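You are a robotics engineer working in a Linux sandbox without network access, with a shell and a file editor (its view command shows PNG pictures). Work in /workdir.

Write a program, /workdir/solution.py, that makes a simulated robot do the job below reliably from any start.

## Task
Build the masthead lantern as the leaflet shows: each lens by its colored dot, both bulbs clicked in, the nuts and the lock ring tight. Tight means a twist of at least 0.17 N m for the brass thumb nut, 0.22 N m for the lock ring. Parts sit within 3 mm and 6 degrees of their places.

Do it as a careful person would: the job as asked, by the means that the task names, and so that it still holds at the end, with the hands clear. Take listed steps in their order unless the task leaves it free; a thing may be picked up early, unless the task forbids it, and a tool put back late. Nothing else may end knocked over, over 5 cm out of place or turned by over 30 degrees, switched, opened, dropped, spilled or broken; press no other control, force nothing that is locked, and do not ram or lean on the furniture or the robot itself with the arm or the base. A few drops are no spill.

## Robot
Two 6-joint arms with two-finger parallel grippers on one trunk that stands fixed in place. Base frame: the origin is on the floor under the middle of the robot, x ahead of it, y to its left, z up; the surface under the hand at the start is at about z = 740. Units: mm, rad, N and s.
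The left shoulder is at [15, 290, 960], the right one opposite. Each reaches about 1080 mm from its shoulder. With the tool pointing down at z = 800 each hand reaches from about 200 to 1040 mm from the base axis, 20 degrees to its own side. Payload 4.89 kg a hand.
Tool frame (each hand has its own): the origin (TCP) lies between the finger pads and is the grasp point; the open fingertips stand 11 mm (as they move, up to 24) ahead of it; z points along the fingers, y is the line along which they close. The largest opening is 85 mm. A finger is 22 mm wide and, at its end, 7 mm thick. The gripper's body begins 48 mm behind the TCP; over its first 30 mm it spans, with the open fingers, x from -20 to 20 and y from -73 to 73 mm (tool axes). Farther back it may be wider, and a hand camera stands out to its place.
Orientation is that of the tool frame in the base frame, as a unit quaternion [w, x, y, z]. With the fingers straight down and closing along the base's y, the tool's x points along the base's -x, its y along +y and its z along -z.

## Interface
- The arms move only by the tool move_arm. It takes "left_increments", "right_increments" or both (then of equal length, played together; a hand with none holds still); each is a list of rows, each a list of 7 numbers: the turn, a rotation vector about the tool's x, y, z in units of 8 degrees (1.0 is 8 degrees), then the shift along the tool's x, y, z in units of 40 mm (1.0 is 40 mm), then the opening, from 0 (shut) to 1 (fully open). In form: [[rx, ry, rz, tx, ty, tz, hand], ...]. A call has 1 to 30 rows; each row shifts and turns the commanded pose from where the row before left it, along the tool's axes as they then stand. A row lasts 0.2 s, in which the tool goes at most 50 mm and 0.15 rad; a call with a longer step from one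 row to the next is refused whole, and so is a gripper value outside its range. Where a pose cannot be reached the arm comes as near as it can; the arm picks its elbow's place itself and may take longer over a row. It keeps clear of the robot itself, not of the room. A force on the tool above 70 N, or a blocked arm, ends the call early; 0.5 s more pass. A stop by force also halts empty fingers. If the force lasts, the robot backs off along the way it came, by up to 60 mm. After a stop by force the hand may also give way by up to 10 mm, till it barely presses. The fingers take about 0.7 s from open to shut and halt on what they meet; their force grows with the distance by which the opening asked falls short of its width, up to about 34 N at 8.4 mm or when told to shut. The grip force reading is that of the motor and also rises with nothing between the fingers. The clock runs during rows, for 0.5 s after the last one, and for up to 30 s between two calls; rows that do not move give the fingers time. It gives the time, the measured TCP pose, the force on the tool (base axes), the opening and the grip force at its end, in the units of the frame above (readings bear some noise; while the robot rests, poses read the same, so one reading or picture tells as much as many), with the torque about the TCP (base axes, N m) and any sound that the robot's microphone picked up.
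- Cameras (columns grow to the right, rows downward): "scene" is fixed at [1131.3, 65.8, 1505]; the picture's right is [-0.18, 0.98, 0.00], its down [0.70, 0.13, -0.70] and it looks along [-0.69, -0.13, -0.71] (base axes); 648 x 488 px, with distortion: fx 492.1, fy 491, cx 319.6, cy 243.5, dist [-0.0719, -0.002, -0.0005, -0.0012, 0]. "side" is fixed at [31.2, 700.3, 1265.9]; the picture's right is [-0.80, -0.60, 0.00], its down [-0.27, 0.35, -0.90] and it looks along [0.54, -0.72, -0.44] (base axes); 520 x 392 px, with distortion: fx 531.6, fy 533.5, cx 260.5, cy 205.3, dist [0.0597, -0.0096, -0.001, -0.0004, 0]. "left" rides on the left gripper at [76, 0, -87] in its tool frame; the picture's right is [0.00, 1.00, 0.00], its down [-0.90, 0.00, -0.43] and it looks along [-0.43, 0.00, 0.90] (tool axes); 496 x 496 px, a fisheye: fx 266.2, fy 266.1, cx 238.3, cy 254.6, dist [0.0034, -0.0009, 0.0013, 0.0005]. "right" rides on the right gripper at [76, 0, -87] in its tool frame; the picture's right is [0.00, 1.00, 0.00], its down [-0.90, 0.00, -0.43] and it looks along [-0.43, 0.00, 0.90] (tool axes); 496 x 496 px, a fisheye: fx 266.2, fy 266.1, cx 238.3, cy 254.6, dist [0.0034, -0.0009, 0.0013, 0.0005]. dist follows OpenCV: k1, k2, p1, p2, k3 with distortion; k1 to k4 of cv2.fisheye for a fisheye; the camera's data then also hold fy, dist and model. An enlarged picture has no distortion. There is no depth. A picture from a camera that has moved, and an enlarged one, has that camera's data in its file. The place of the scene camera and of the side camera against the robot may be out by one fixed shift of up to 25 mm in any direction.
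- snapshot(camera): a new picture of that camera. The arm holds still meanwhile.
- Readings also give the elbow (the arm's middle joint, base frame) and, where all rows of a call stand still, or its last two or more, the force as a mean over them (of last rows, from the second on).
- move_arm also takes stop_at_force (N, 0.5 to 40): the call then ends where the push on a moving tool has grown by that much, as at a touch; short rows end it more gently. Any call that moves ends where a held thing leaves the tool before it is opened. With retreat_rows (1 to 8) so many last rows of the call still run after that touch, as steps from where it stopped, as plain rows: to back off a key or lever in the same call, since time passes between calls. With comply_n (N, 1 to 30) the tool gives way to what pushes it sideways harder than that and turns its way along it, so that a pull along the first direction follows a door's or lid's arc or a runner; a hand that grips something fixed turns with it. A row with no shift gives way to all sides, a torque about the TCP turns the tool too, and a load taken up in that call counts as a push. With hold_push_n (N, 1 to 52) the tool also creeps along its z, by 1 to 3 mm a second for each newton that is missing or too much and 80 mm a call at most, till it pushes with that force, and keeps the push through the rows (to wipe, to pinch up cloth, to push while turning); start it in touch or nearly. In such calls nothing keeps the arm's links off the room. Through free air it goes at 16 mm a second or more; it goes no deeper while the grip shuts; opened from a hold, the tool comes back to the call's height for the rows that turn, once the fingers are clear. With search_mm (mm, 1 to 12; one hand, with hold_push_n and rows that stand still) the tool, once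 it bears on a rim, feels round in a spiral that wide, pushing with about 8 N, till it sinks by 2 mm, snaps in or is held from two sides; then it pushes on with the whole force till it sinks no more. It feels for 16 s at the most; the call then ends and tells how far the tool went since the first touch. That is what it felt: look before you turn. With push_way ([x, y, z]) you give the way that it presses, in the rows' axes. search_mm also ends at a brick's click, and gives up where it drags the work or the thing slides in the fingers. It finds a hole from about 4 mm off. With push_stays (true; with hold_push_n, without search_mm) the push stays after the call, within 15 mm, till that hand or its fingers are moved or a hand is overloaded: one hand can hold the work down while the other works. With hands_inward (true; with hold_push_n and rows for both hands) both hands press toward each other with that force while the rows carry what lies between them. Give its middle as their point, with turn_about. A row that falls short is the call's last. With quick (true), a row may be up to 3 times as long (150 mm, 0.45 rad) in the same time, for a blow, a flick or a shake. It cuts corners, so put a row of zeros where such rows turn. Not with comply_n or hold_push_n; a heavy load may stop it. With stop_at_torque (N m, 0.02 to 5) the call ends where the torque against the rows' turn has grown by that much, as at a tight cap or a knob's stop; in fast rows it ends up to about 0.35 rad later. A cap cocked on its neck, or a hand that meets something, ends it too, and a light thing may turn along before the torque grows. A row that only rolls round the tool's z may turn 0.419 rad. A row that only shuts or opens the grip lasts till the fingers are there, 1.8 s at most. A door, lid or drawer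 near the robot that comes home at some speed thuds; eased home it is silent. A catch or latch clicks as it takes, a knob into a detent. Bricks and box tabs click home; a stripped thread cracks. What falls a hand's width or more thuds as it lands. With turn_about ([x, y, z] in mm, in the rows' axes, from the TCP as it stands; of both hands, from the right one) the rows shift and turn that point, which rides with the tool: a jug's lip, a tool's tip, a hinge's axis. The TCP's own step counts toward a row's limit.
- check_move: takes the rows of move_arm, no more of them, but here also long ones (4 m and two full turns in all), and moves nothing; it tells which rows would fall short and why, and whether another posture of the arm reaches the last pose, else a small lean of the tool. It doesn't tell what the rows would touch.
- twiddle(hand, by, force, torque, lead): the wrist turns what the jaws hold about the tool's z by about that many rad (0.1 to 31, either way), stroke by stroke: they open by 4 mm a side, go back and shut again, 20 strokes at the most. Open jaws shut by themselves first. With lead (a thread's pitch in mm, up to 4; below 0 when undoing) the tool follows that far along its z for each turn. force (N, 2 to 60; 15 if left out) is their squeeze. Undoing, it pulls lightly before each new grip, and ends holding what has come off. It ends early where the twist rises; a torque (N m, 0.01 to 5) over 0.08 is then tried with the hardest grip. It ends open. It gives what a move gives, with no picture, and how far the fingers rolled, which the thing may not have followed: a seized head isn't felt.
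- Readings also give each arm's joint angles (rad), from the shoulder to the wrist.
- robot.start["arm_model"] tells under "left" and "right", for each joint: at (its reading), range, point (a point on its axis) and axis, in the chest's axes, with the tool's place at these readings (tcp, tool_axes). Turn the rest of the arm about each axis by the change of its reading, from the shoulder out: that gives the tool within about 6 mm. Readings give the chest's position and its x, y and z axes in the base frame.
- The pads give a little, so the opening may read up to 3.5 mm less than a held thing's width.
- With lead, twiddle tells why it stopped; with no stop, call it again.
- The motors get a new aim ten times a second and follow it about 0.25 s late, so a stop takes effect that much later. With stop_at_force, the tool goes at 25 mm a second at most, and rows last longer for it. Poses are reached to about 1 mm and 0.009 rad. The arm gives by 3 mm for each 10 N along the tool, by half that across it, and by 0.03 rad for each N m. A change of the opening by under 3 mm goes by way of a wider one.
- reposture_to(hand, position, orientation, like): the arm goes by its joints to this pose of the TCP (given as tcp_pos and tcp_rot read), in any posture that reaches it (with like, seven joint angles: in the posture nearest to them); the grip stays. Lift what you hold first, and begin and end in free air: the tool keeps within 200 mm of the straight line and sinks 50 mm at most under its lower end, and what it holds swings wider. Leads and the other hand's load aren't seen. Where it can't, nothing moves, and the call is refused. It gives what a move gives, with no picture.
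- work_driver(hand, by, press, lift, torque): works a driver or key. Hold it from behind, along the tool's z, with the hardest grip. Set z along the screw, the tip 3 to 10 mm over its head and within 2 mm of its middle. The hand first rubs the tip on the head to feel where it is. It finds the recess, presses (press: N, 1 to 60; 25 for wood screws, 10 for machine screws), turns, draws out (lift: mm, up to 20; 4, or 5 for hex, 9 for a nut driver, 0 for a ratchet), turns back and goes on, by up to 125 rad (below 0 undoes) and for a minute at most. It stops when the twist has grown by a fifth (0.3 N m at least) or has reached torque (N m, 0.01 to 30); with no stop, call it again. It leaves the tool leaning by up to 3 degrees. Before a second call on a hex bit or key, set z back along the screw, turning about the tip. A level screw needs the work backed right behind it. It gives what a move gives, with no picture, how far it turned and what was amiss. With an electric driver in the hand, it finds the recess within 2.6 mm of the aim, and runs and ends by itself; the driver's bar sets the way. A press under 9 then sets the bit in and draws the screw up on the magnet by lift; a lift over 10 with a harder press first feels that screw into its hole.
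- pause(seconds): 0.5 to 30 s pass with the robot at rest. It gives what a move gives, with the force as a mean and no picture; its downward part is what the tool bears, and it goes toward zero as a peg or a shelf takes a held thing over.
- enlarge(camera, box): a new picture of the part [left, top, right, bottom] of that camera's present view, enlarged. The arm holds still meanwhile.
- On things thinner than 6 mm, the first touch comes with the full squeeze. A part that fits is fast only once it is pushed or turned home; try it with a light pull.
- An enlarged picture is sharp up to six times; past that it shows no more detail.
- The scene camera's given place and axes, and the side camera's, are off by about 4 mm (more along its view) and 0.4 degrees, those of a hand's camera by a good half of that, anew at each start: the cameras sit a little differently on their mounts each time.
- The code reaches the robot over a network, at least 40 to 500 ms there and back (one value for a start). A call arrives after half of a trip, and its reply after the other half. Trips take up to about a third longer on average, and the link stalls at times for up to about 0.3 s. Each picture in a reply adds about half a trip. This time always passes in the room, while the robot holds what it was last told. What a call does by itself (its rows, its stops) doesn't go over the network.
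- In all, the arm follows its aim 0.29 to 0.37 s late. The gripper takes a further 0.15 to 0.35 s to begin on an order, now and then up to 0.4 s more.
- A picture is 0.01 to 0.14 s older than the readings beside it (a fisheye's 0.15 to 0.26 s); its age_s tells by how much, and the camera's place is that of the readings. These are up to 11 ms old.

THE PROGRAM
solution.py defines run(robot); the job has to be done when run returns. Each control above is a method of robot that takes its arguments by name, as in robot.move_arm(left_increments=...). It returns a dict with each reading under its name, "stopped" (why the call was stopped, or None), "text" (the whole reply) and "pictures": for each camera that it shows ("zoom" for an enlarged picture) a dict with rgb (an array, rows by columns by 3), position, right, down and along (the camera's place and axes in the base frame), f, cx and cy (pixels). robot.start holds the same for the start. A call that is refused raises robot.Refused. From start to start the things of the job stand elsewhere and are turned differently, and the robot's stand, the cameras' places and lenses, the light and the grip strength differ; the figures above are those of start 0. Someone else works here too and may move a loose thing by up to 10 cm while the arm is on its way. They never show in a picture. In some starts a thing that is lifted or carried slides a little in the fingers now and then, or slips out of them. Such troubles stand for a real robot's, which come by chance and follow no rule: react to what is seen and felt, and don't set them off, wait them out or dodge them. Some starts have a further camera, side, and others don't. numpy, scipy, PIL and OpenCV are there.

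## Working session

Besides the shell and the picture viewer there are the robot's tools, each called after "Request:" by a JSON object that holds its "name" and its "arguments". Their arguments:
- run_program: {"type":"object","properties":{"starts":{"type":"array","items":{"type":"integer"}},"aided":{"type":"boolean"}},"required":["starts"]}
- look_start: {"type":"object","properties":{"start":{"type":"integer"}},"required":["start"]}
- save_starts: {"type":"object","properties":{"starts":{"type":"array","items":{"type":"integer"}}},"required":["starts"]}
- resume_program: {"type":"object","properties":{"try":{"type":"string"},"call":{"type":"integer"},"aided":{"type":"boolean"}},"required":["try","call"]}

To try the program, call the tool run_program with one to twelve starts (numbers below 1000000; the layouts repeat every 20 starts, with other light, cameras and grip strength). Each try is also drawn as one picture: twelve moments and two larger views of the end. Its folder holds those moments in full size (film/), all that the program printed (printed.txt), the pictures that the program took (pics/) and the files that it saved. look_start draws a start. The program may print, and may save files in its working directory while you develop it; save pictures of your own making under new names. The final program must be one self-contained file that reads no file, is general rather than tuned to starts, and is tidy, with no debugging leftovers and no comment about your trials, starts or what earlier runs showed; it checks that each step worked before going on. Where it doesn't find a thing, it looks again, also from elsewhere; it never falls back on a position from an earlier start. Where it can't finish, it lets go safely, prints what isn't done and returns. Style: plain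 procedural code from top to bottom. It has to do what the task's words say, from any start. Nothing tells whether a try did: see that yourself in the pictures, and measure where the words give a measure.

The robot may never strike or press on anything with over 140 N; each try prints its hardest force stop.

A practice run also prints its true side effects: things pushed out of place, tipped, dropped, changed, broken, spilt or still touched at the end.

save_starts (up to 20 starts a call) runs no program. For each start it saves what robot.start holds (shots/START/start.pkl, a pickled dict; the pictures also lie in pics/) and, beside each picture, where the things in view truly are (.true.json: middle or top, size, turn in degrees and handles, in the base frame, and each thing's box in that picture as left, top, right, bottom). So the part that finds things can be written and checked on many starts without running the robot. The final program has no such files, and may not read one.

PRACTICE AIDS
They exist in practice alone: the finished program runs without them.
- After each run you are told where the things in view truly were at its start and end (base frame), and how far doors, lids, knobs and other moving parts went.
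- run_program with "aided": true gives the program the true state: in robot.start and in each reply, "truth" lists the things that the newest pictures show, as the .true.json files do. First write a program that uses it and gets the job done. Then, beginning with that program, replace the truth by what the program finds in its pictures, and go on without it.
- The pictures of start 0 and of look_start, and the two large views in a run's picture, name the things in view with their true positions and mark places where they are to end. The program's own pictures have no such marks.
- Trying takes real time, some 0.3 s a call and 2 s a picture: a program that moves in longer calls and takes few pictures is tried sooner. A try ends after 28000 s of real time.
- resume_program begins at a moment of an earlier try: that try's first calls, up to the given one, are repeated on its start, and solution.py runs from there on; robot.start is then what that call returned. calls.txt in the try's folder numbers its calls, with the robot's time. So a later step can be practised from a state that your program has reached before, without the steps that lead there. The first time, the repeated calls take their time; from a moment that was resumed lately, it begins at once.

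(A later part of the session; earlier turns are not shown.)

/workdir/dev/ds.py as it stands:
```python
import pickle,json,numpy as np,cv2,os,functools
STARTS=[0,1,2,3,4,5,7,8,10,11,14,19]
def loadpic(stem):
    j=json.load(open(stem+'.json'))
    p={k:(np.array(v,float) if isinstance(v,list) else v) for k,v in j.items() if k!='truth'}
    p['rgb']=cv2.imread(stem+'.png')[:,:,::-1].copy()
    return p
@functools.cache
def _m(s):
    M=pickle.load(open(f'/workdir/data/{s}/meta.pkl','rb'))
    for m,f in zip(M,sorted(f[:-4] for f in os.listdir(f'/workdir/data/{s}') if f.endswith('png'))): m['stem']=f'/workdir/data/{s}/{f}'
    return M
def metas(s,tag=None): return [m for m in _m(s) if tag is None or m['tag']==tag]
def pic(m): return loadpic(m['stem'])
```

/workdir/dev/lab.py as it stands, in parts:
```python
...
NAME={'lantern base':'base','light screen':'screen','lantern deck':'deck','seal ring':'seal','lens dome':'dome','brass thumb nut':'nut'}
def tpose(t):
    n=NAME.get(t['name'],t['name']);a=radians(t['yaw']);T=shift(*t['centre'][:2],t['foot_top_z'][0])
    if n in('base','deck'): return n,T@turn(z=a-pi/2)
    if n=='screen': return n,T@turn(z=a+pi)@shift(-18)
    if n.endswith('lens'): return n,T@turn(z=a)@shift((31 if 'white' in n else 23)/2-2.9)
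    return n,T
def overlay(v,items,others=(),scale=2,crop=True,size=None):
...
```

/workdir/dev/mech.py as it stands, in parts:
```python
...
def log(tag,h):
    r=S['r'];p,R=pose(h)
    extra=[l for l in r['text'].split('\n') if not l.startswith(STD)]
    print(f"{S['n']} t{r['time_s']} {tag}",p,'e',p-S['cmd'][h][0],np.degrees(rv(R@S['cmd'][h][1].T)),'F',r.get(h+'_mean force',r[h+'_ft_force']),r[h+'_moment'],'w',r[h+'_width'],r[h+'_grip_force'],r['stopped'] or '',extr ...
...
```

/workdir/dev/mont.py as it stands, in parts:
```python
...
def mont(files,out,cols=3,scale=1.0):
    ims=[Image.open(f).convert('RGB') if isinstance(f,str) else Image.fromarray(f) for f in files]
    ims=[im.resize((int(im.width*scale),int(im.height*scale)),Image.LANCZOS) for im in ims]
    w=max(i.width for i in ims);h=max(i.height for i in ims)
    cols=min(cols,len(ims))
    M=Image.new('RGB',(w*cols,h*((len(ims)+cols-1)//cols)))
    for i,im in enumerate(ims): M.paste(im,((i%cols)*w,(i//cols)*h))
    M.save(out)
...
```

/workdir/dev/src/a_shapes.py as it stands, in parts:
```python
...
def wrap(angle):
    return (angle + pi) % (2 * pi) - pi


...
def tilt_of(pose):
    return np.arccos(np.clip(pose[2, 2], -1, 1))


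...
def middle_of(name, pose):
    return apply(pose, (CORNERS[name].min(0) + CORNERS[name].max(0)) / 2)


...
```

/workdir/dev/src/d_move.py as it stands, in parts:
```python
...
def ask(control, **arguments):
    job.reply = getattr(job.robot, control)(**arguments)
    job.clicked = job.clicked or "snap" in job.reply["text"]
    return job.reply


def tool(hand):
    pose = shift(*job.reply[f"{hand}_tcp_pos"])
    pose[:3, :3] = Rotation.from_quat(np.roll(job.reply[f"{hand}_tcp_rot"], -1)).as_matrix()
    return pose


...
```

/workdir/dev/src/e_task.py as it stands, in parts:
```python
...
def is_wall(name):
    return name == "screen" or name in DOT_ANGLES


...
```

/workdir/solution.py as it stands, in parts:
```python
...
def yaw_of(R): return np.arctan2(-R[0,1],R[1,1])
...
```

View /workdir/tmp/a.png

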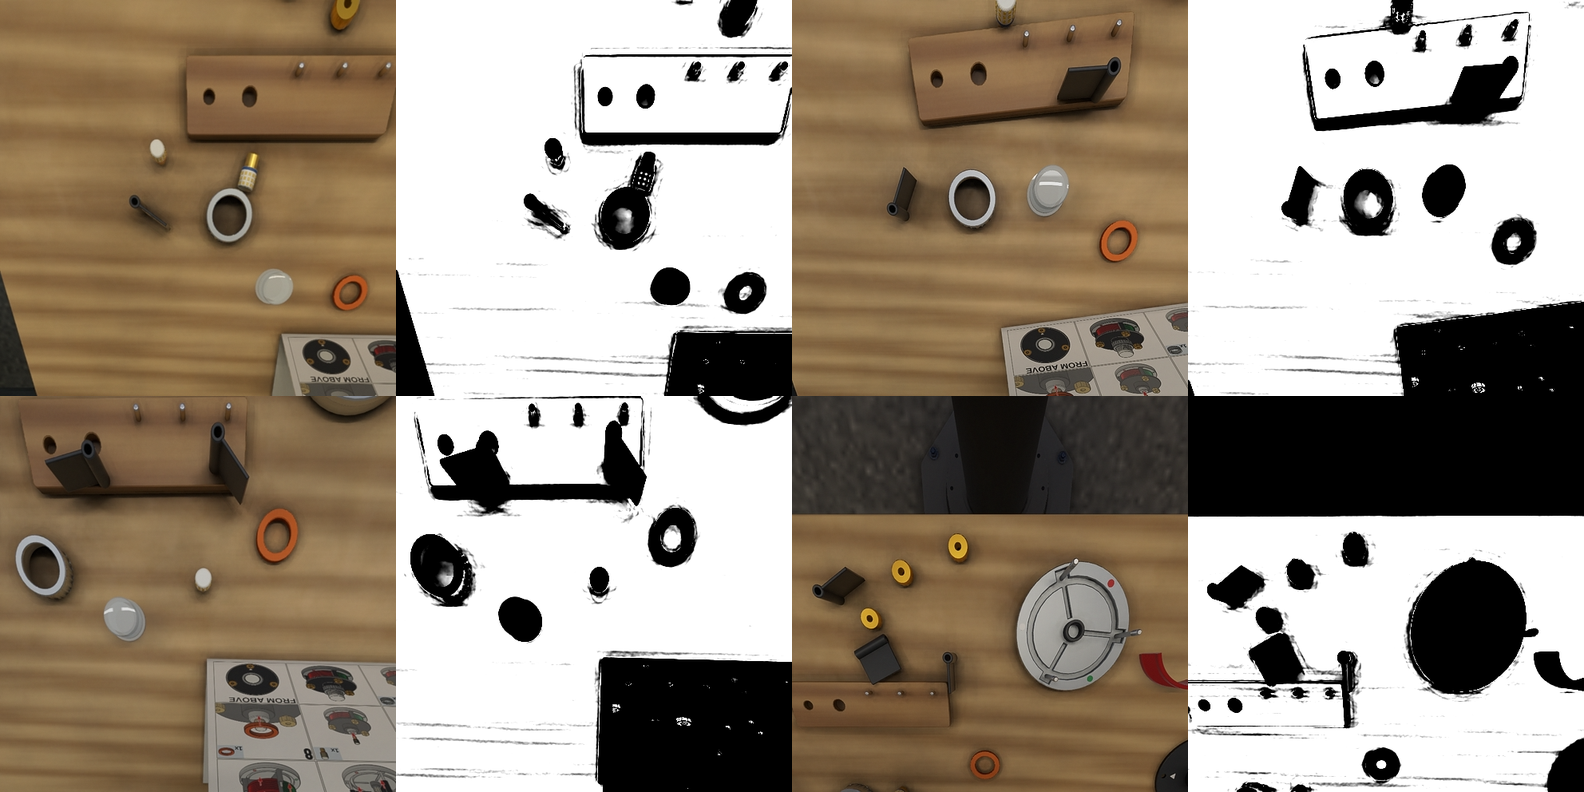

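```bash
cd /workdir && cat > dev/hooks.py <<'E'


# ======== development hooks
import sys as _sys, pickle as _pickle, time as _time, traceback as _tb
np.set_printoptions(precision=1,suppress=True,linewidth=220)
_D=dict(n=0,views=[],fits=[],old=None,log=None)
_STD=('time_s','left_','right_','chest','left joints','right joints','truth','stopped')
_NAME={'lantern base':'base','light screen':'screen','lantern deck':'deck','seal ring':'seal','lens dome':'dome','brass thumb nut':'nut'}
def _w(*a):
    _print(*a,file=_D['log'],flush=True)
_print=print
def print(*a):
    _w('PRINT',*a)
    if not str(a[0]).startswith('Setback'): _print(*a)
def _stack(k=4):
    n=[f.name for f in _tb.extract_stack()[:-2] if f.name[0] not in '<_' and f.name not in('play','ask','run','persist','build_in','look','fit')]
    return '/'.join(n[-k:])
_ask=ask
def ask(control,**kw):
    r=_ask(control,**kw);_D['n']+=1
    if control!='enlarge':
        h=kw.get('hand') or ('left' if 'left_increments' in kw else 'right');T=tool(h)
        extra=[l for l in r['text'].split('\n') if not l.startswith(_STD)]
        _w(_D['n'],'t%.0f'%r['time_s'],_stack(3),h[0],T[:3,3],'y%.1f'%np.degrees(yaw_of(T)),'F',r.get(h+'_mean force',r[h+'_ft_force']),'Mz',r[h+'_moment'][2],'w',r[h+'_width'],('STOP '+r['stopped']) if r['stopped'] else '',extra or '')
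    tr=r.get('truth');old=_D['old']
    if tr and old and len(tr)==len(old):
        held=[h.name for h in job.holds.values()]
        for a,b in zip(old,tr):
            if (norm(np.subtract(a['centre'],b['centre']))>2.5 or abs(a['tilt']-b['tilt'])>3) and not (_NAME.get(a['name'],a['name']) in held and min(norm(tool(h)[:3,3]-b['centre']) for h in SIDE)<50):
                _w('   MOVED',a['name'],a['centre'],a['yaw'],'->',b['centre'],b['yaw'],b['tilt'])
    if tr: _D['old']=tr
    return r
_look=look
def look(hand,aim,radius):
    v=_look(hand,aim,radius);v['k']=len(_D['views'])
    _D['views'].append({**{k:x for k,x in v.items() if k not in('rgb','smooth')},'hand':hand,'by':_stack(),'truth':job.reply.get('truth'),'done':job.done,'lantern':job.lantern,'n':_D['n'],'holds':{h:tuple(x) for h,x in job.holds.items()}})
    _w(_D['n'],'  VIEW',v['k'],_stack(3))
    return v
def _err(name,pose):
    tr=[t for t in job.reply.get('truth') or [] if _NAME.get(t['name'],t['name'])==name]
    if not tr: return ''
    m=middle_of(name,pose);t=min(tr,key=lambda t:norm(m-t['centre']))
    return f"err {m-t['centre']} tilt {np.degrees(tilt_of(pose)):.1f}/{t['tilt']}"
_fit=fit
def fit(name,guess,views,doubt,reach=3.0,others=(),about=None):
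    pose,q=_fit(name,guess,views,doubt,reach,others,about);by=_stack(2)
    if 'sightings' not in by and 'fit_mount' not in by:
        _D['fits'].append(dict(name=name,guess=guess,views=[v['k'] for v in views],doubt=doubt,reach=reach,others=[([tuple(x) for x in s],p) for s,p in others],about=about,by=by,pose=pose,q=q))
        _w('     FIT',by,name,'q%.2f'%q,pose[:3,3],'y%.1f'%np.degrees(yaw_of(pose)),'d',pose[:3,3]-guess[:3,3],_err(name,pose))
    return pose,q
_sightings=sightings
def sightings(name,views,*a,**k):
    K=_sightings(name,views,*a,**k)
    _w('     SIGHT',name,len(views),' | '.join(f"{q:.2f} {middle_of(name,T)[:2].round()} {_err(name,T)}" for q,T in K[:4]))
    return K
_persist=persist
def persist(step,*a):
    _w('STEP',job.done,a[0] if a else '','t',job.reply['time_s'],'cpu %.0f'%_time.process_time())
    _D.setdefault('jobs',{})[_D['n']]=_pickle.dumps({k:v for k,v in vars(job).items() if k in('mount','lantern','done','opening','at_work')})
    return _persist(step,*a)
_run=run
def run(robot):
    _D['log']=open('log.txt','w')
    try: _run(robot)
    except BaseException: _w(_tb.format_exc());raise
    finally:
        _w('END t',job.reply['time_s'],'cpu %.0f'%_time.process_time())
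        _pickle.dump({k:_D.get(k) for k in('views','fits','jobs')},open('meta.pkl','wb'))
E
cat > dev/build.sh <<'E'
#!/bin/sh
# usage: build.sh [final | extra files...]
cd /workdir
if [ "$1" = final ]; then cat dev/src/*.py > solution.py; else cat dev/src/*.py "$@" dev/hooks.py > solution.py; fi
python3 -c "import solution" && rm -rf __pycache__ && wc -l solution.py
E
chmod +x dev/build.sh; dev/build.sh
```

```text
1192 solution.py
```

Request:
{"name": "run_program", "arguments": {"starts": [21], "aided": true}}

```text
start 21: the program crashed; ended at 7 s after 3 calls; force stops 0; side effects: none; picture: runs/014_start21/film.png
truly, at the start (base frame, mm): lantern base middle [582.0, 196.0, 779.0], turned 14.0 degrees; light screen middle [568.0, 47.0, 764.0], turned 169.0 degrees; light screen middle [406.0, 212.0, 764.0], turned 30.0 degrees; light screen middle [435.0, 72.0, 764.0], turned 58.0 degrees; red lens middle [532.0, 325.0, 764.0], turned -112.0 degrees; green lens middle [358.0, 423.0, 764.0], turned -15.0 degrees; white lens middle [394.0, 306.0, 764.0], turned 164.0 degrees; lantern deck middle [475.0, 463.0, 763.0], turned -87.0 degrees; seal ring middle [647.0, -9.0, 744.0], turned 82.0 degrees; lens dome middle [537.0, -283.0, 760.0], turned -92.0 degrees; wide bulb middle [357.0, -47.0, 758.0], turned -147.0 degrees; slim bulb middle [490.0, -196.0, 759.0], turned 7.0 degrees; brass thumb nut middle [462.0, -22.0, 748.0], turned 83.0 degrees; brass thumb nut middle [427.0, -132.0, 748.0], turned -128.0 degrees; brass thumb nut middle [375.0, 34.0, 748.0], turned 141.0 degrees; lock ring middle [647.0, -134.0, 752.0], turned -124.0 degrees
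truly, at the end (base frame, mm): lantern base middle [582.0, 196.0, 779.0], turned 14.0 degrees; light screen middle [568.0, 47.0, 764.0], turned 169.0 degrees; light screen middle [406.0, 212.0, 764.0], turned 30.0 degrees; light screen middle [435.0, 72.0, 764.0], turned 58.0 degrees; red lens middle [532.0, 325.0, 764.0], turned -112.0 degrees; green lens middle [358.0, 423.0, 764.0], turned -15.0 degrees; white lens middle [394.0, 306.0, 764.0], turned 164.0 degrees; lantern deck middle [475.0, 463.0, 763.0], turned -87.0 degrees; seal ring middle [647.0, -9.0, 744.0], turned 82.0 degrees; lens dome middle [537.0, -283.0, 760.0], turned -92.0 degrees; wide bulb middle [357.0, -47.0, 758.0], turned -147.0 degrees; slim bulb middle [490.0, -196.0, 759.0], turned 7.0 degrees; brass thumb nut middle [462.0, -22.0, 748.0], turned 83.0 degrees; brass thumb nut middle [427.0, -132.0, 748.0], turned -128.0 degrees; brass thumb nut middle [375.0, 34.0, 748.0], turned 141.0 degrees; lock ring middle [647.0, -134.0, 752.0], turned -124.0 degrees
Traceback (most recent call last):
  File "solution.py", line 1188, in run
    try: _run(robot)
         ~~~~^^^^^^^
  File "solution.py", line 1117, in run
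    if persist(get_bearings):
       ~~~~~~~^^^^^^^^^^^^^^
  File "solution.py", line 1184, in persist
    return _persist(step,*a)
  File "solution.py", line 1106, in persist
    step(*arguments)
    ~~~~^^^^^^^^^^^^
  File "solution.py", line 738, in get_bearings
    job.views = survey(*SURVEYS[0])
                ~~~~~~^^^^^^^^^^^^^
  File "solution.py", line 639, in survey
    views.append(look_down(hand, (x, 110 + SIDE[hand] * y), radius, 1070))
                 ~~~~~~~~~^^^^^^^^^^^^^^^^^^^^^^^^^^^^^^^^^^^^^^^^^^^^^^^
  File "solution.py", line 630, in look_down
    return look(hand, [*spot[:2], TABLE], radius)
  File "solution.py", line 1159, in look
    v=_look(hand,aim,radius);v['k']=len(_D['views'])
  File "solution.py", line 622, in look
    "eye": tool(hand) @ job.mount[hand], "f": zoom["f"], "centre": np.array([zoom["cx"], zoom["cy"]]),
           ~~~~^^^^^^
  File "solution.py", line 484, in tool
    pose = shift(*job.reply[f"{hand}_tcp_pos"])
                  ~~~~~~~~~^^^^^^^^^^^^^^^^^^^
KeyError: 'left_tcp_pos'

During handling of the above exception, another exception occurred:

Traceback (most recent call last):
  File "solution.py", line 1191, in run
    _w('END t',job.reply['time_s'],'cpu %.0f'%_time.process_time())
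               ~~~~~~~~~^^^^^^^^^^
KeyError: 'time_s'
```

```bash
cd /workdir && sed -i 's/    job.reply = getattr(job.robot, control)(\*\*arguments)/    job.reply = {**job.reply, **getattr(job.robot, control)(**arguments)}/' dev/src/d_move.py && dev/build.sh
```

```text
1192 solution.py
```

Request:
{"name": "run_program", "arguments": {"starts": [21], "aided": true}}

```text
start 21: the program ran to its end; ended at 2232 s after 935 calls; force stops 0; side effects: none; picture: runs/015_start21/film.png
truly, at the start (base frame, mm): lantern base middle [582.0, 196.0, 779.0], turned 14.0 degrees; light screen middle [568.0, 47.0, 764.0], turned 169.0 degrees; light screen middle [406.0, 212.0, 764.0], turned 30.0 degrees; light screen middle [435.0, 72.0, 764.0], turned 58.0 degrees; red lens middle [532.0, 325.0, 764.0], turned -112.0 degrees; green lens middle [358.0, 423.0, 764.0], turned -15.0 degrees; white lens middle [394.0, 306.0, 764.0], turned 164.0 degrees; lantern deck middle [475.0, 463.0, 763.0], turned -87.0 degrees; seal ring middle [647.0, -9.0, 744.0], turned 82.0 degrees; lens dome middle [537.0, -283.0, 760.0], turned -92.0 degrees; wide bulb middle [357.0, -47.0, 758.0], turned -147.0 degrees; slim bulb middle [490.0, -196.0, 759.0], turned 7.0 degrees; brass thumb nut middle [462.0, -22.0, 748.0], turned 83.0 degrees; brass thumb nut middle [427.0, -132.0, 748.0], turned -128.0 degrees; brass thumb nut middle [375.0, 34.0, 748.0], turned 141.0 degrees; lock ring middle [647.0, -134.0, 752.0], turned -124.0 degrees
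truly, at the end (base frame, mm): lantern base middle [574.0, 197.0, 779.0], turned 8.0 degrees; light screen middle [533.0, 208.0, 778.0], turned 166.0 degrees; light screen middle [610.0, 218.0, 778.0], turned 30.0 degrees; light screen middle [580.0, 155.0, 778.0], turned -81.0 degrees; red lens middle [615.0, 178.0, 778.0], turned -25.0 degrees; green lens middle [350.0, 419.0, 764.0], turned -11.0 degrees; white lens middle [394.0, 306.0, 764.0], turned 164.0 degrees; lantern deck middle [475.0, 463.0, 763.0], turned -87.0 degrees; seal ring middle [647.0, -9.0, 744.0], turned 82.0 degrees; lens dome middle [537.0, -283.0, 760.0], turned -92.0 degrees; wide bulb middle [574.0, 197.0, 779.0], turned -93.0 degrees; slim bulb middle [490.0, -196.0, 759.0], turned 7.0 degrees; brass thumb nut middle [462.0, -22.0, 748.0], turned 83.0 degrees; brass thumb nut middle [427.0, -132.0, 748.0], turned -128.0 degrees; brass thumb nut middle [375.0, 34.0, 748.0], turned 141.0 degrees; lock ring middle [647.0, -134.0, 752.0], turned -124.0 degrees
Not done: green lens, white lens, deck, nut, nut, nut, slim bulb, seal, dome, lock ring.
```

```bash
cd /workdir; grep -E "^STEP|PRINT|^END" runs/015_start21/log.txt | uniq -c; awk '/^STEP 0 wide/,/^STEP 1/' runs/015_start21/log.txt | cut -c1-190 | head -70
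```

```text
      1 STEP 0  t 0.0 cpu 0
      1 PRINT Setback: the base was not found.
      1 STEP 0 wide bulb t 146.1 cpu 7
      1 PRINT Setback: the fingers did not close on the wide bulb.
      1 STEP 1 screen t 234.4 cpu 12
      1 PRINT Setback: something is in the way of the right hand.
      1 STEP 2 screen t 402.3 cpu 42
      1 STEP 3 screen t 465.9 cpu 44
      5 PRINT Setback: no screen was found.
      1 STEP 4 red lens t 1434.5 cpu 188
      1 STEP 5 green lens t 1497.4 cpu 191
      2 PRINT Setback: the green lens does not go down on its seat.
      6 PRINT Setback: the lantern is not where it was.
      1 PRINT Not done: green lens, white lens, deck, nut, nut, nut, slim bulb, seal, dome, lock ring.
      1 END t 2231.8 cpu 197
STEP 0 wide bulb t 146.1 cpu 7
     SIGHT wide bulb 8 0.79 [354. -47.] err [-2.7  0.  -1.1] tilt 0.0/0 | 0.24 [ 490. -190.] err [ 133.2 -143.4   -1.1] tilt 0.0/0 | 0.24 [409. 350.] err [ 51.9 396.8  -1.1] tilt 0.0/0 | 0.1
73 t155 look_down/travel/move r [429.2 -48.3 922. ] y0.1 F [-0.33, -0.3, -0.22] Mz 0.0 w 85.1  
74   VIEW 34 fetch/find/look_down
     SIGHT wide bulb 1 0.93 [357. -47.] err [-0.1 -0.1 -1.1] tilt 0.0/0 | 0.19 [374.  29.] err [16.9 75.8 -1.1] tilt 0.0/0 | 0.12 [ 422. -127.] err [ 65.  -80.2  -1.1] tilt 0.0/0
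75 t162 fetch/travel/move r [355.1 -46.6 837.5] y165.2 F [-0.33, -0.3, -0.22] Mz 0.0 w 29.3  
76   VIEW 35 fetch
     FIT fetch/measure wide bulb q0.90 [356.7 -47.2 739.7] y5.2 d [-0.2 -0.1  0.2] err [-0.3 -0.2 -0.9] tilt 0.0/0
     FIT fetch/measure wide bulb q0.89 [356.7 -47.2 739.7] y4.1 d [-0.1 -0.1 -6.8] err [-0.3 -0.2 -0.9] tilt 0.0/0
     FIT fetch/measure wide bulb q0.48 [356.1 -47.1 749.6] y0.2 d [-0.7  0.1 -3.9] err [-1.  -0.1  9. ] tilt 0.0/0
     FIT fetch/measure wide bulb q0.90 [356.6 -47.2 739.5] y5.2 d [-0.1 -0.  -0. ] err [-0.5 -0.2 -1.1] tilt 0.0/0
77 t166 close_on/approach/move r [358.4 -46.  784.7] y170.1 F [-0.33, -0.3, -0.22] Mz 0.05 w 29.3  
   MOVED wide bulb [357.0, -47.0, 758.0] -147.0 -> [451.0, -65.0, 758.0] -147.0 0
78 t167 approach/servo/move r [357.8 -47.4 781.2] y170.1 F [-0.33, -0.3, -0.22] Mz -0.01 w 29.3  
79 t168 approach/servo/move r [356.9 -47.3 781.4] y170.1 F [-0.33, -0.3, -0.22] Mz -0.02 w 29.3  
80 t170 fetch/close_on/set_opening r [356.9 -47.3 781.4] y170.1 F [-0.05, -0.1, 0.18] Mz -0.04 w 0.0  
81 t172 fetch/close_on/set_opening r [356.9 -47.3 781.3] y170.1 F [0.12, 0.06, 0.04] Mz 0.02 w 30.0  
82 t175 fetch/close_on/move r [355.4 -47.9 821.6] y170.1 F [0.12, 0.06, 0.04] Mz -0.03 w 30.0  
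PRINT Setback: the fingers did not close on the wide bulb.
83 t181 look_down/travel/move r [434.5 -46.4 925.2] y0.1 F [0.09, 0.08, -0.17] Mz -0.01 w 30.0  
84   VIEW 36 fetch/find/look_down
     SIGHT wide bulb 1 0.51 [451. -65.] err [ 0.4 -0.4 -1.1] tilt 0.0/0 | 0.15 [374.  29.] err [-76.7  94.   -1.1] tilt 0.0/0 | 0.13 [ 422. -127.] err [-28.5 -62.4  -1.1] tilt 0.0/0
85 t184 look_down/travel/move r [527.4 -67.1 925.4] y0.1 F [0.75, -0.03, 0.08] Mz 0.03 w 30.0  
86   VIEW 37 fetch/find/look_down
     SIGHT wide bulb 1 0.97 [451. -65.] err [ 0.4 -0.1 -1.1] tilt 0.0/0 | 0.17 [380.  27.] err [-71.1  91.9  -1.1] tilt 0.0/0 | 0.12 [ 429. -128.] err [-21.9 -63.5  -1.1] tilt 0.0/0
87 t188 fetch/travel/move r [452.4 -63.7 834.5] y-60.1 F [0.75, -0.03, 0.08] Mz -0.02 w 30.0  
88   VIEW 38 fetch
     FIT fetch/measure wide bulb q0.94 [451.5 -65.1 739.5] y0.0 d [0. 0. 0.] err [ 0.4 -0.1 -1.1] tilt 0.0/0
     FIT fetch/measure wide bulb q0.94 [451.5 -65.1 739.6] y0.0 d [-0.   0.1 -6.9] err [ 0.4 -0.1 -1. ] tilt 0.0/0
     FIT fetch/measure wide bulb q0.47 [451.8 -65.6 750.3] y0.0 d [ 0.2 -0.4 -3.2] err [ 0.8 -0.6  9.7] tilt 0.0/0
     FIT fetch/measure wide bulb q0.93 [451.5 -65.1 739.5] y0.0 d [ 0. -0.  0.] err [ 0.4 -0.1 -1.1] tilt 0.0/0
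89 t192 close_on/approach/move r [451.3 -66.6 784. ] y-60.1 F [0.75, -0.03, 0.08] Mz 0.03 w 30.0  
90 t193 approach/servo/move r [452.2 -64.5 782. ] y-60.1 F [0.75, -0.03, 0.08] Mz 0.01 w 30.0  
91 t195 approach/servo/move r [452.2 -64.5 782. ] y-60.1 F [0.75, -0.03, 0.08] Mz 0.0 w 30.0  
92 t196 approach/servo/move r [451.  -64.3 782.1] y-60.1 F [0.75, -0.03, 0.08] Mz -0.01 w 30.0  
93 t198 approach/servo/move r [450.7 -65.2 781. ] y-60.1 F [0.75, -0.03, 0.08] Mz -0.04 w 30.0  
94 t199 approach/servo/move r [451.5 -65.3 780.8] y-60.1 F [0.75, -0.03, 0.08] Mz 0.01 w 30.0  
95 t201 fetch/close_on/set_opening r [451.5 -65.3 780.9] y-60.1 F [-0.13, 0.29, 0.12] Mz 0.02 w 18.7  
96   VIEW 39 fetch/check_hold
     FIT fetch/check_hold wide bulb q0.86 [451.6 -65.  739.5] y-0.1 d [0.2 0.1 0. ] err [ 0.6 -0.  -1.1] tilt 0.1/0
     FIT fetch/check_hold wide bulb q0.47 [452.3 -66.8 739.5] y-0.1 d [-1.2  1.7  0. ] err [ 1.2 -1.9 -1.1] tilt 0.1/0
     FIT fetch/check_hold wide bulb q0.31 [449.7 -61.9 739.5] y-0.1 d [ 0.2 -0.2 -0. ] err [-1.4  3.1 -1.1] tilt 0.1/0
97 t203 fetch/move r [450.5 -65.1 795.9] y-60.1 F [-0.13, 0.29, 0.12] Mz -0.01 w 18.7  
98 t207 line_up/travel/move r [581.3 195.7 874.5] y0.1 F [0.16, 0.58, 0.05] Mz -0.01 w 18.7  
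99   VIEW 40 insert/line_up
     FIT line_up/track_lantern base q0.70 [582.  196.4 740. ] y-75.6 d [0.  0.4 0. ] err [-0.1  0.8 -0.2] tilt 0.0/0
100   VIEW 41 insert/line_up/check_hold
     FIT line_up/check_hold wide bulb q0.79 [581.1 195.7 832.8] y60.1 d [ 0.1  0.  -0.3] err [ 0.1  0.7 -0.8] tilt 0.2/0
     FIT line_up/check_hold wide bulb q0.80 [581.1 195.7 832.7] y60.1 d [0.1 0.  3.1] err [ 0.2  0.7 -0.9] tilt 0.2/0
     FIT line_up/check_hold wide bulb q0.17 [581.  195.7 827.1] y60.1 d [0. 0. 1.] err [ 0.   0.7 -6.5] tilt 0.2/0
101 t209 insert/move r [582.4 195.9 871.5] y-0.0 F [0.16, 0.58, 0.05] Mz 0.0 w 18.7  
102 t213 insert/approach/move r [582.9 197.8 821.4] y-0.0 F [0.16, 0.58, 0.05] Mz -0.02 w 18.7  
103 t214 approach/servo/move r [582.5 195.9 820.7] y-0.0 F [0.16, 0.58, 0.05] Mz -0.01 w 18.7  
104 t215 approach/servo/move r [581.5 196.7 820.4] y-0.0 F [0.16, 0.58, 0.05] Mz 0.02 w 18.7  
105 t217 approach/servo/move r [582.3 196.  821.3] y-0.0 F [0.16, 0.58, 0.05] Mz -0.01 w 18.7  
106 t218 approach/servo/move r [582.6 196.8 819.5] y-0.0 F [0.16, 0.58, 0.05] Mz -0.01 w 18.7  
107 t219 approach/servo/move r [582.2 196.1 820.4] y-0.0 F [0.16, 0.58, 0.05] Mz -0.02 w 18.7  
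108 t222 insert/press r [582.3 196.1 802.2] y-0.0 F [-0.61, -0.81, 3.84] Mz -0.02 w 18.7  ['heard: snap']
109 t225 insert/press r [582.3 196.1 802.1] y-0.0 F [-1.35, -1.45, 7.72] Mz -0.03 w 18.7  
110 t227 release/set_opening r [582.3 196.1 802.1] y-0.0 F [0.14, -0.04, 0.39] Mz 0.02 w 29.8  
111 t229 release/move r [581.8 196.2 834.8] y-0.0 F [0.14, -0.04, 0.39] Mz 0.01 w 29.8  
112 t231 is_seated/travel/move r [598.9 218.9 946.8] y0.0 F [-0.23, 0.03, 0.26] Mz 0.03 w 29.8  
113   VIEW 42 is_seated
114 t234 is_seated/travel/move r [602.2  65.1 943.6] y-0.0 F [-0.13, -0.81, 0.12] Mz -0.03 w 29.8  
115   VIEW 43 is_seated
     FIT is_seated/track_lantern base q0.68 [581.7 196.1 740. ] y-75.8 d [-0.3 -0.3  0. ] err [-0.4  0.5 -0.2] tilt 0.0/0
     FIT is_seated wide bulb q0.79 [581.8 196.2 760.2] y-75.8 d [ 0.1  0.1 -0.8] err [-0.2  0.2 -1.4] tilt 0.0/0
     FIT is_seated wide bulb q0.80 [581.8 196.2 760.2] y-75.8 d [ 0.1  0.1 -4.8] err [-0.2  0.2 -1.4] tilt 0.0/0
     FIT is_seated wide bulb q0.79 [581.8 196.2 760.2] y-75.8 d [ 0.1  0.1 -8.8] err [-0.2  0.2 -1.4] tilt 0.0/0
STEP 1 screen t 234.4 cpu 12
```

```bash
cd /workdir && cat > lg <<'E'
#!/bin/sh
# lg RUN STEP [exclude-regex] : compact log of one step
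awk "/^STEP/{on=(\$2==$2)} on" /workdir/runs/$1*/log.txt | grep -vE "${3:-servo/move}" | sed -E 's/ +/ /g; s/\[ /[/g; s/ \]/]/g; s/ tilt 0.0\/0//g; s/\/move / /; s/ Mz [-0-9.]+//' | cut -c1-${W:-170}
E
chmod +x lg; ./lg 015_start21 0 'travel|VIEW' | head -22; echo; ./lg 015_start21 1 'servo/move|travel|VIEW' | head -30; echo; ./lg 015_start21 3 'servo/move|travel|survey' | head -8
```

```text
STEP 0 t 0.0 cpu 0
 SIGHT base 8 0.37 [580. 195.] err [-1.8 -0.5 -0.3]
 FIT find_lantern/track_lantern base q0.38 [579.1 197.4 740.] y-75.0 d [2.5 -2.1 -0.] err [-3. 1.8 -0.2]
PRINT Setback: the base was not found.
 SIGHT base 8 0.37 [580. 196.] err [-1.9 -0.4 -0.3] | 0.09 [563. 210.] err [-19.1 14.3 -0.3]
 FIT find_lantern/track_lantern base q0.60 [580.2 196. 740.] y-75.6 d [0.7 0.4 -0.] err [-1.9 0.4 -0.3]
44 t94 get_bearings/calibrate l [571.3 179.5 923.9] y-120.0 F [0.05, -0.14, -0.13] w 85.4 
46 t100 get_bearings/calibrate l [594.5 99.2 926.6] y-0.1 F [-0.28, -0.01, 0.24] w 85.4 
48 t102 get_bearings/calibrate l [533.7 196.4 925.3] y0.1 F [-0.47, 0.66, 0.04] w 85.4 
50 t105 get_bearings/calibrate l [570.8 192.8 985.3] y0.1 F [-0.29, -0.08, 0.04] w 85.4 
52 t108 get_bearings/calibrate l [661.7 196.7 941.7] y-0.0 F [0.28, 0.12, 0.36] w 85.4 
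54 t110 get_bearings/calibrate l [594.2 294.9 925.8] y-0.0 F [0.02, 0.53, -0.05] w 85.4 
56 t115 get_bearings/calibrate l [571.8 212.2 923.] y120.0 F [-0.03, -0.07, -0.09] w 85.4 
59 t126 get_bearings/calibrate r [572.4 184.5 928.1] y-120.0 F [0.0, 0.99, -0.2] w 85.1 
61 t131 get_bearings/calibrate r [597. 92.6 922.7] y-0.0 F [0.21, -0.16, -0.17] w 85.1 
63 t134 get_bearings/calibrate r [532.1 197.9 925.5] y-0.1 F [0.24, -0.16, 0.68] w 85.1 
65 t136 get_bearings/calibrate r [575. 194.8 986.3] y-0.1 F [-0.53, -0.15, 0.09] w 85.1 
67 t139 get_bearings/calibrate r [631. 194.7 956.2] y-0.1 F [-0.53, -0.15, 0.09] w 85.1 ['right hand out of reach, approached as far as the arm can: row 3 (row 3: joint 3
69 t141 get_bearings/calibrate r [593.9 298.1 924.8] y0.2 F [0.29, 0.68, -0.08] w 85.1 
71 t146 get_bearings/calibrate r [575.7 210. 927.2] y119.9 F [-0.23, 0.05, 0.02] w 85.1 
STEP 0 wide bulb t 146.1 cpu 7
 SIGHT wide bulb 8 0.79 [354. -47.] err [-2.7 0. -1.1] | 0.24 [490. -190.] err [133.2 -143.4 -1.1] | 0.24 [409. 350.] err [51.9 396.8 -1.1] | 0.19 [391. 319.] err [33.6 3

STEP 1 screen t 234.4 cpu 12
 SIGHT screen 8 0.44 [566. 46.] err [-1.5 -0.7 -0.] | 0.43 [433. 72.] err [-1.6 0.1 -0.] | 0.37 [404. 216.] err [-2.2 4.2 0.] | 0.15 [535. 44.] err [-33.2 -3.3 0.]
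 SIGHT screen 1 0.28 [440. 69.] err [5.4 -2.5 -0.] | 0.18 [567. 56.] err [-1.1 9.3 0.] | 0.15 [550. 32.] err [-18.2 -15. 0.] | 0.12 [568. -64.] err [0.3 -111.4 -0.]
 SIGHT screen 1 0.26 [409. 207.] err [3.2 -5.4 0.] | 0.25 [437. 71.] err [1.8 -1. -0.] | 0.14 [493. -25.] err [-74.8 -72.1 -0.] | 0.10 [493. -5.] err [-74.7 -52.3 -0.]
 SIGHT screen 1 0.22 [409. 209.] err [3.2 -3.2 -0.] | 0.18 [438. 75.] err [3.4 3.2 -0.]
 SIGHT screen 1 0.25 [408. 209.] err [1.6 -2.6 0.] | 0.21 [444. 69.] err [9. -2.9 -0.] | 0.08 [492. -3.] err [-76.1 -49.8 0.]
 SIGHT screen 1 0.27 [410. 208.] err [3.9 -4.3 0.] | 0.23 [451. 70.] err [15.7 -2.3 -0.]
 FIT fetch/measure screen q0.50 [421.9 221.3 739.1] y-136.7 d [-0. 0.2 -0.9] err [2.8 -3. -0.9]
 FIT fetch/measure screen q0.50 [421.9 221.3 739.2] y-136.8 d [-0.1 0.1 -7.8] err [2.7 -3. -0.8]
 FIT fetch/measure screen q0.40 [421.7 221. 753.3] y-136.7 d [-0.3 -0.3 -0.7] err [2.6 -3.3 13.3]
 FIT fetch/measure screen q0.49 [421.4 221. 740.] y-136.9 d [-0.5 -0.3 0.] err [2.3 -3.3 0.]
128 t269 close_on/approach r [409.2 207.6 812.4] y44.2 F [0.09, 0.69, 0.17] w 13.7 STOP stopped in row 10 (right hand): the force on the tool changed by as much as was as
129 t271 fetch/close_on/set_opening r [408.8 206.4 812.3] y44.2 F [0.18, 0.34, 0.81] w 13.7 
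130 t273 fetch/close_on r [409.4 206.3 851.7] y44.2 F [0.18, 0.34, 0.81] w 13.7 
PRINT Setback: something is in the way of the right hand.
 SIGHT screen 1 0.28 [406. 213.] err [-0.5 1.4 0.] | 0.18 [438. 76.] err [3.4 3.6 -0.]
 SIGHT screen 1 0.44 [435. 71.] err [0.4 -1.1 -0.] | 0.31 [406. 212.] err [0.2 -0.5 -0.]
 SIGHT screen 1 0.24 [409. 206.] err [2.8 -5.6 0.] | 0.24 [437. 71.] err [1.9 -1.1 -0.] | 0.09 [493. -6.] err [-75.1 -53. -0.] | 0.08 [520. 32.] err [-47.7 -15. -0.]
 SIGHT screen 1 0.65 [435. 72.] err [0.2 -0.3 -0.] | 0.23 [558. 34.] err [-9.8 -13.3 -0.] | 0.17 [572. 48.] err [4. 0.9 -0.] | 0.14 [536. 46.] err [-32.5 -0.7 0.]
 SIGHT screen 1 0.25 [437. 71.] err [1.6 -0.9 -0.] | 0.24 [409. 206.] err [2.8 -5.7 0.] | 0.08 [492. -2.] err [-75.5 -48.7 -0.]
 SIGHT screen 8 0.43 [568. 47.] err [-0.2 -0.2 -0.] | 0.40 [435. 71.] err [-0.3 -0.8 -0.] | 0.35 [406. 211.] err [-0.5 -0.6 -0.] | 0.16 [535. 40.] err [-33. -6.6 0.]
 SIGHT screen 1 0.30 [438. 72.] err [3.1 -0.2 -0.] | 0.22 [568. 54.] err [-0.2 7. 0.] | 0.14 [569. -2.] err [1.3 -49.2 -0.] | 0.13 [569. -79.] err [1.2 -125.7 -0.]
 SIGHT screen 1 0.31 [437. 71.] err [1.5 -0.6 -0.] | 0.27 [409. 207.] err [2.8 -5.2 -0.]
 FIT fetch/measure screen q0.88 [445. 87.2 740.2] y-122.2 d [0. -0.1 0.2] err [0.4 -0.1 0.2]
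 FIT fetch/measure screen q0.88 [445. 87.2 740.3] y-122.2 d [0. -0.1 -6.7] err [0.4 -0.1 0.3]
 FIT fetch/measure screen q0.88 [445. 87.2 740.3] y-122.2 d [-0. -0.1 -13.7] err [0.5 -0.1 0.3]
 FIT fetch/measure screen q0.97 [445. 87. 740.] y-122.1 d [-0. -0.1 -0.] err [0.4 -0.2 0.]
164 t355 close_on/approach l [432.1 68.7 791.9] y-122.3 F [-0.47, 0.44, -0.04] w 13.6 
167 t359 fetch/close_on/set_opening l [434.2 69.1 790.] y-122.3 F [-0.06, 0.19, 0.13] w 2.6 
 FIT fetch/check_hold screen q0.96 [445.5 86.9 739.9] y-122.3 d [0.3 0.1 -0.] err [0. -0.3 -0.] tilt 0.2/0

STEP 3 screen t 465.9 cpu 44
219 VIEW 79 fetch/find/look_down
 SIGHT screen 1 0.22 [568. 48.] err [-0.1 1.2 -0.]
221 VIEW 80 fetch/find/look_down
 SIGHT screen 1 0.08 [440. 427.] err [-175.6 206.3 -33.6] tilt 90.0/0 | 0.08 [483. 402.] err [-133. 181.5 -14.]
 SIGHT screen 8 0.30 [568. 47.] err [-0.5 -0.4 -0.] | 0.14 [535. 40.] err [-32.9 -7.1 0.] | 0.10 [539. 438.] err [-76.7 217.2 -14.] | 0.10 [415. 428.] err [-201.1 206.6 -
240 VIEW 89 fetch/find/look_down
 SIGHT screen 1 0.23 [558. 34.] err [-9.7 -13.4 -0.] | 0.13 [569. -74.] err [1. -121.4 -0.] | 0.11 [570. 58.] err [1.9 10.6 0.]
```

```bash
cd /workdir && ./lg 015_start21 4 'travel|VIEW' | tail -24; ./lg 015_start21 5 'servo/move|travel' | head -42
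```

```text
656 t1458 approach/servo l [528.1 317.3 790.1] y-22.4 F [0.7, -0.36, -0.2] w 17.0 
657 t1460 fetch/close_on/set_opening l [528.1 317.3 790.] y-22.4 F [-0.07, 0.16, 0.22] w 6.0 
 FIT fetch/check_hold red lens q0.84 [528.2 317.2 740.] y-112.4 d [0.2 -0.2 0.] err [0.5 0.4 -0.2] tilt 0.1/0
 FIT fetch/check_hold red lens q0.63 [530.3 316.3 740.] y-112.4 d [-1.3 0.4 -0.] err [2.7 -0.5 -0.2] tilt 0.1/0
 FIT fetch/check_hold red lens q0.84 [528.1 317.2 740.] y-112.4 d [3.9 -1.7 0.] err [0.5 0.4 -0.2] tilt 0.1/0
659 t1463 fetch l [527.6 317.2 805.6] y-22.4 F [-0.07, 0.16, 0.22] w 6.0 
 FIT line_up/track_lantern base q0.78 [581.7 196.1 740.] y-75.9 d [-0.2 0.2 0.] err [-0.4 0.5 -0.2]
 FIT line_up/check_hold red lens q0.90 [633.5 179.7 830.3] y-19.5 d [0.2 0.2 0.3] err [-0.7 -0.4 0.1] tilt 0.3/1
 FIT line_up/check_hold red lens q0.88 [633.5 179.8 829.7] y-19.5 d [0.2 0.4 3.2] err [-0.7 -0.4 -0.4] tilt 0.5/1
 FIT line_up/check_hold red lens q0.61 [634.2 182. 824.8] y-19.6 d [0.9 2.5 1.8] err [-0.4 0.6 -5.4] tilt 3.3/1
663 t1470 insert l [631.8 177.1 881.7] y70.5 F [-0.09, -0.03, -0.39] w 6.0 
664 t1472 insert/approach l [632.4 177.2 860.4] y70.5 F [-0.09, -0.03, -0.39] w 6.0 
665 t1473 approach/servo l [632.5 178.4 856.3] y70.5 F [-0.09, -0.03, -0.39] w 6.0 
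666 t1475 approach/servo l [632.5 178.4 856.3] y70.5 F [-0.09, -0.03, -0.39] w 6.0 
667 t1476 approach/servo l [632.4 178.2 857.4] y70.5 F [-0.09, -0.03, -0.39] w 6.0 
668 t1481 insert/press l [632.4 178.5 814.6] y70.5 F [0.24, -0.07, -0.3] w 6.0 
669 t1484 insert/press l [632.4 177.7 803.8] y70.5 F [-0.19, 0.01, 2.02] w 6.0 
670 t1486 insert/press l [632.5 177.7 803.8] y70.5 F [-0.89, 0.34, 5.26] w 6.0 
671 t1488 release/set_opening l [632.5 177.8 803.9] y70.5 F [-0.15, -0.17, 0.18] w 16.6 
672 t1491 release l [633. 178.9 837.9] y70.5 F [-0.15, -0.17, 0.18] w 16.6 
 FIT is_seated/track_lantern base q0.70 [581.8 196.1 740.] y-75.9 d [0.1 -0. 0.] err [-0.3 0.5 -0.2]
 FIT is_seated red lens q0.87 [633.1 177.4 753.1] y-19.7 d [0.4 -0.5 -0.9] err [-0.2 -0.6 -1.1]
 FIT is_seated red lens q0.87 [633.1 177.4 753.1] y-19.7 d [0.4 -0.5 -4.9] err [-0.2 -0.6 -1.1]
 FIT is_seated red lens q0.43 [632.8 179. 761.2] y-21.4 d [0.1 1.1 -0.8] err [-0.4 1.2 7.]
STEP 5 green lens t 1497.4 cpu 191
 SIGHT green lens 8 0.58 [358. 423.] err [0.4 -0.4 -0.2]
679 VIEW 283 fetch/find/look_down
 SIGHT green lens 1 0.44 [360. 432.] err [2.3 9.1 -0.2] | 0.39 [354. 411.] err [-4.3 -11.6 -0.2]
681 VIEW 284 fetch
 FIT fetch/measure green lens q0.49 [368.7 427.9 735.9] y-7.8 d [-0.4 -3.7 -4.1] err [2. 6.1 -4.3]
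 FIT fetch/measure green lens q0.49 [368.4 428.1 739.8] y-7.0 d [-0.8 -2.5 -7.2] err [1.6 6.2 -0.4]
 FIT fetch/measure green lens q0.49 [368.2 427.9 742.9] y-6.5 d [-1. -1.8 -11.1] err [1.5 5.9 2.7]
 FIT fetch/measure green lens q0.60 [368.1 428.3 740.] y-6.7 d [-0.2 0.4 0.] err [1.3 6.3 -0.2]
682 t1520 close_on/approach r [368.2 430. 794.6] y83.4 F [-0.13, 0.04, 0.2] w 16.7 
687 t1528 fetch/close_on/set_opening r [368.1 427.7 790.5] y83.2 F [0.0, 0.19, 0.1] w 6.5 
688 VIEW 285 fetch/check_hold
 FIT fetch/check_hold green lens q0.57 [368.5 428.6 740.] y-6.8 d [0.2 0.4 0.] err [0.7 6.7 -0.2] tilt 0.2/0
 FIT fetch/check_hold green lens q0.43 [368.9 431.6 740.] y-6.8 d [0.1 -0.6 0.] err [1.1 9.6 -0.2] tilt 0.2/0
 FIT fetch/check_hold green lens q0.57 [368.5 428.5 740.] y-6.8 d [0.7 4.3 0.] err [0.7 6.6 -0.2] tilt 0.2/0
689 t1530 fetch r [367.1 428.3 805.] y83.2 F [0.0, 0.19, 0.1] w 6.5 
691 VIEW 286 insert/line_up
 FIT line_up/track_lantern base q0.64 [581.9 195.7 740.] y-75.8 d [0.1 -0.4 -0.] err [-0.2 0.1 -0.2]
692 VIEW 287 insert/line_up/check_hold
 FIT line_up/check_hold green lens q0.58 [548.1 155.9 833.] y-132.2 d [0.5 -0.5 -0.2] err [4.8 -5.1 -0.2] tilt 1.1/0
 FIT line_up/check_hold green lens q0.58 [548.1 155.9 832.8] y-132.2 d [0.5 -0.5 3.1] err [4.8 -5.2 -0.4] tilt 1.1/0
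 FIT line_up/check_hold green lens q0.44 [549.7 154.4 828.4] y-132.2 d [2.1 -2. 2.2] err [5.6 -6. -4.9] tilt 3.7/0
693 t1538 insert r [545.7 155.2 881.7] y-42.2 F [0.06, -0.14, -0.32] w 6.5 
694 t1540 insert/approach r [545.3 155.5 860.9] y-41.9 F [0.06, -0.14, -0.32] w 6.5 
702 t1555 insert/press r [545.9 155.8 850.4] y-41.6 F [0.13, -1.11, 3.98] w 6.5 
703 t1560 insert/press r [546.4 155.6 849.5] y-41.7 F [0.92, -1.44, 4.66] w 6.5 
704 t1564 insert/press r [546.4 155.8 849.3] y-41.7 F [1.36, -1.44, 4.76] w 6.5 
705 t1567 insert r [546.7 156.1 879.3] y-41.7 F [1.36, -1.44, 4.76] w 6.5 
707 VIEW 288 insert/line_up
 FIT line_up/track_lantern base q0.65 [581.9 195.9 740.] y-75.8 d [-0.1 0.2 0.] err [-0.2 0.3 -0.2]
708 VIEW 289 insert/line_up/check_hold
 FIT line_up/check_hold green lens q0.59 [544.6 155.8 831.8] y-132.2 d [-0.7 0.6 0.3] err [5. -5. -0.4] tilt 1.2/3
 FIT line_up/check_hold green lens q0.42 [546.1 154.3 828.1] y-132.2 d [0.8 -0.8 0.] err [5.5 -5.6 -4.2] tilt 1.9/3
 FIT line_up/check_hold green lens q0.42 [546.3 154.2 827.4] y-132.2 d [1. -1. 2.9] err [5.7 -5.7 -4.8] tilt 1.9/3
709 t1571 insert r [545.7 156.6 882.3] y-41.7 F [-0.11, -0.25, -0.53] w 6.5 
710 t1574 insert/approach r [544.9 156.4 859.5] y-42.5 F [-0.11, -0.25, -0.53] w 6.5 
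713 t1582 insert/press r [545.8 156.5 849.9] y-42.3 F [-0.14, -1.13, 3.74] w 6.5 
714 t1586 insert/press r [545.8 156.3 849.1] y-42.5 F [0.04, -1.02, 4.45] w 6.5 
715 t1591 insert/press r [546.1 156.3 848.6] y-42.3 F [0.09, -0.8, 4.56] w 6.5 
716 t1596 insert/press r [546.1 156.2 848.2] y-42.3 F [0.29, -0.78, 4.8] w 6.5 
717 t1613 insert/press r [548.1 155.6 844.8] y-45.8 F [0.51, -0.94, 4.74] w 6.5 ['the right tool went since the first touch: [2.2, -0.7, -3.3]']
718 t1630 insert/press r [548.5 156.9 842.5] y-45.9 F [-0.2, -0.86, 4.8] w 6.8 ['the right tool went since the first touch: [0.0, 1.4, -2.3]']
```

```bash
cd /workdir && cat >> dev/lab.py <<'E'
@functools.cache
def R(run):
    d=glob.glob(f'/workdir/runs/{run}')[0];M=pickle.load(open(d+'/meta.pkl','rb'))
    fs=sorted(glob.glob(d+'/pics/*_zoom.png'),key=lambda f:int(os.path.basename(f).split('_')[0]))
    if len(fs)!=len(M['views']): print('picture count',len(fs),len(M['views']))
    for v,f in zip(M['views'],fs): v['file']=f
    return M
def V(run,k):
    v=dict(R(run)['views'][k]);v['rgb']=cv2.imread(v['file'])[:,:,::-1].copy();v['smooth']=cv2.GaussianBlur(np.float32(v['rgb']),(0,0),0.8);return v
def truths(v,name): return [t for t in v['truth'] if NAME.get(t['name'],t['name'])==name]
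def terr(v,name,T):
    t=min(truths(v,name),key=lambda t:norm(middle_of(name,T)-t['centre']))
    return np.r_[middle_of(name,T)-t['centre'],np.degrees(wrap(yaw_of(T)-yaw_of(tpose(t)[1])))*(is_wall(name) or name in MARKS)*(t['tilt']<20),np.degrees(tilt_of(T))-t['tilt']].round(1)
def oth(f): return [([Solid(*x) for x in s],p) for s,p in f['others']]
E
cat > sv <<'E'
#!/bin/sh
# sv RUN scale k... : show views (with the best fit drawn if k ends in f)
exec /workdir/py - "$@" <<'P'
from lab import *
run=sys.argv[1];ims=[]
for a in sys.argv[3:]:
    if 'start' in a: run=a;continue
    k=int(a.rstrip('f'));v=V(run,k);im=v['rgb']
    if a.endswith('f'):
        F=[f for f in R(run)['fits'] if k in f['views']];f=max([f for f in F if f['name']==F[-1]['name']],key=lambda f:f['q'])
        im=overlay(v,[(f['name'],f['pose'])],oth(f),2,False,496)
    im=cv2.resize(im,(496,496));cv2.putText(im,a,(5,25),0,.8,(255,255,255),2);ims.append(im)
mont(ims,'/workdir/tmp/a.png',max(1,int(3.7/float(sys.argv[2]))),float(sys.argv[2]))
P
E
chmod +x sv; ./sv 015_start21 0.9 8 9f 79 89 283 284f 40f 43f
```

```text
(no output)
```

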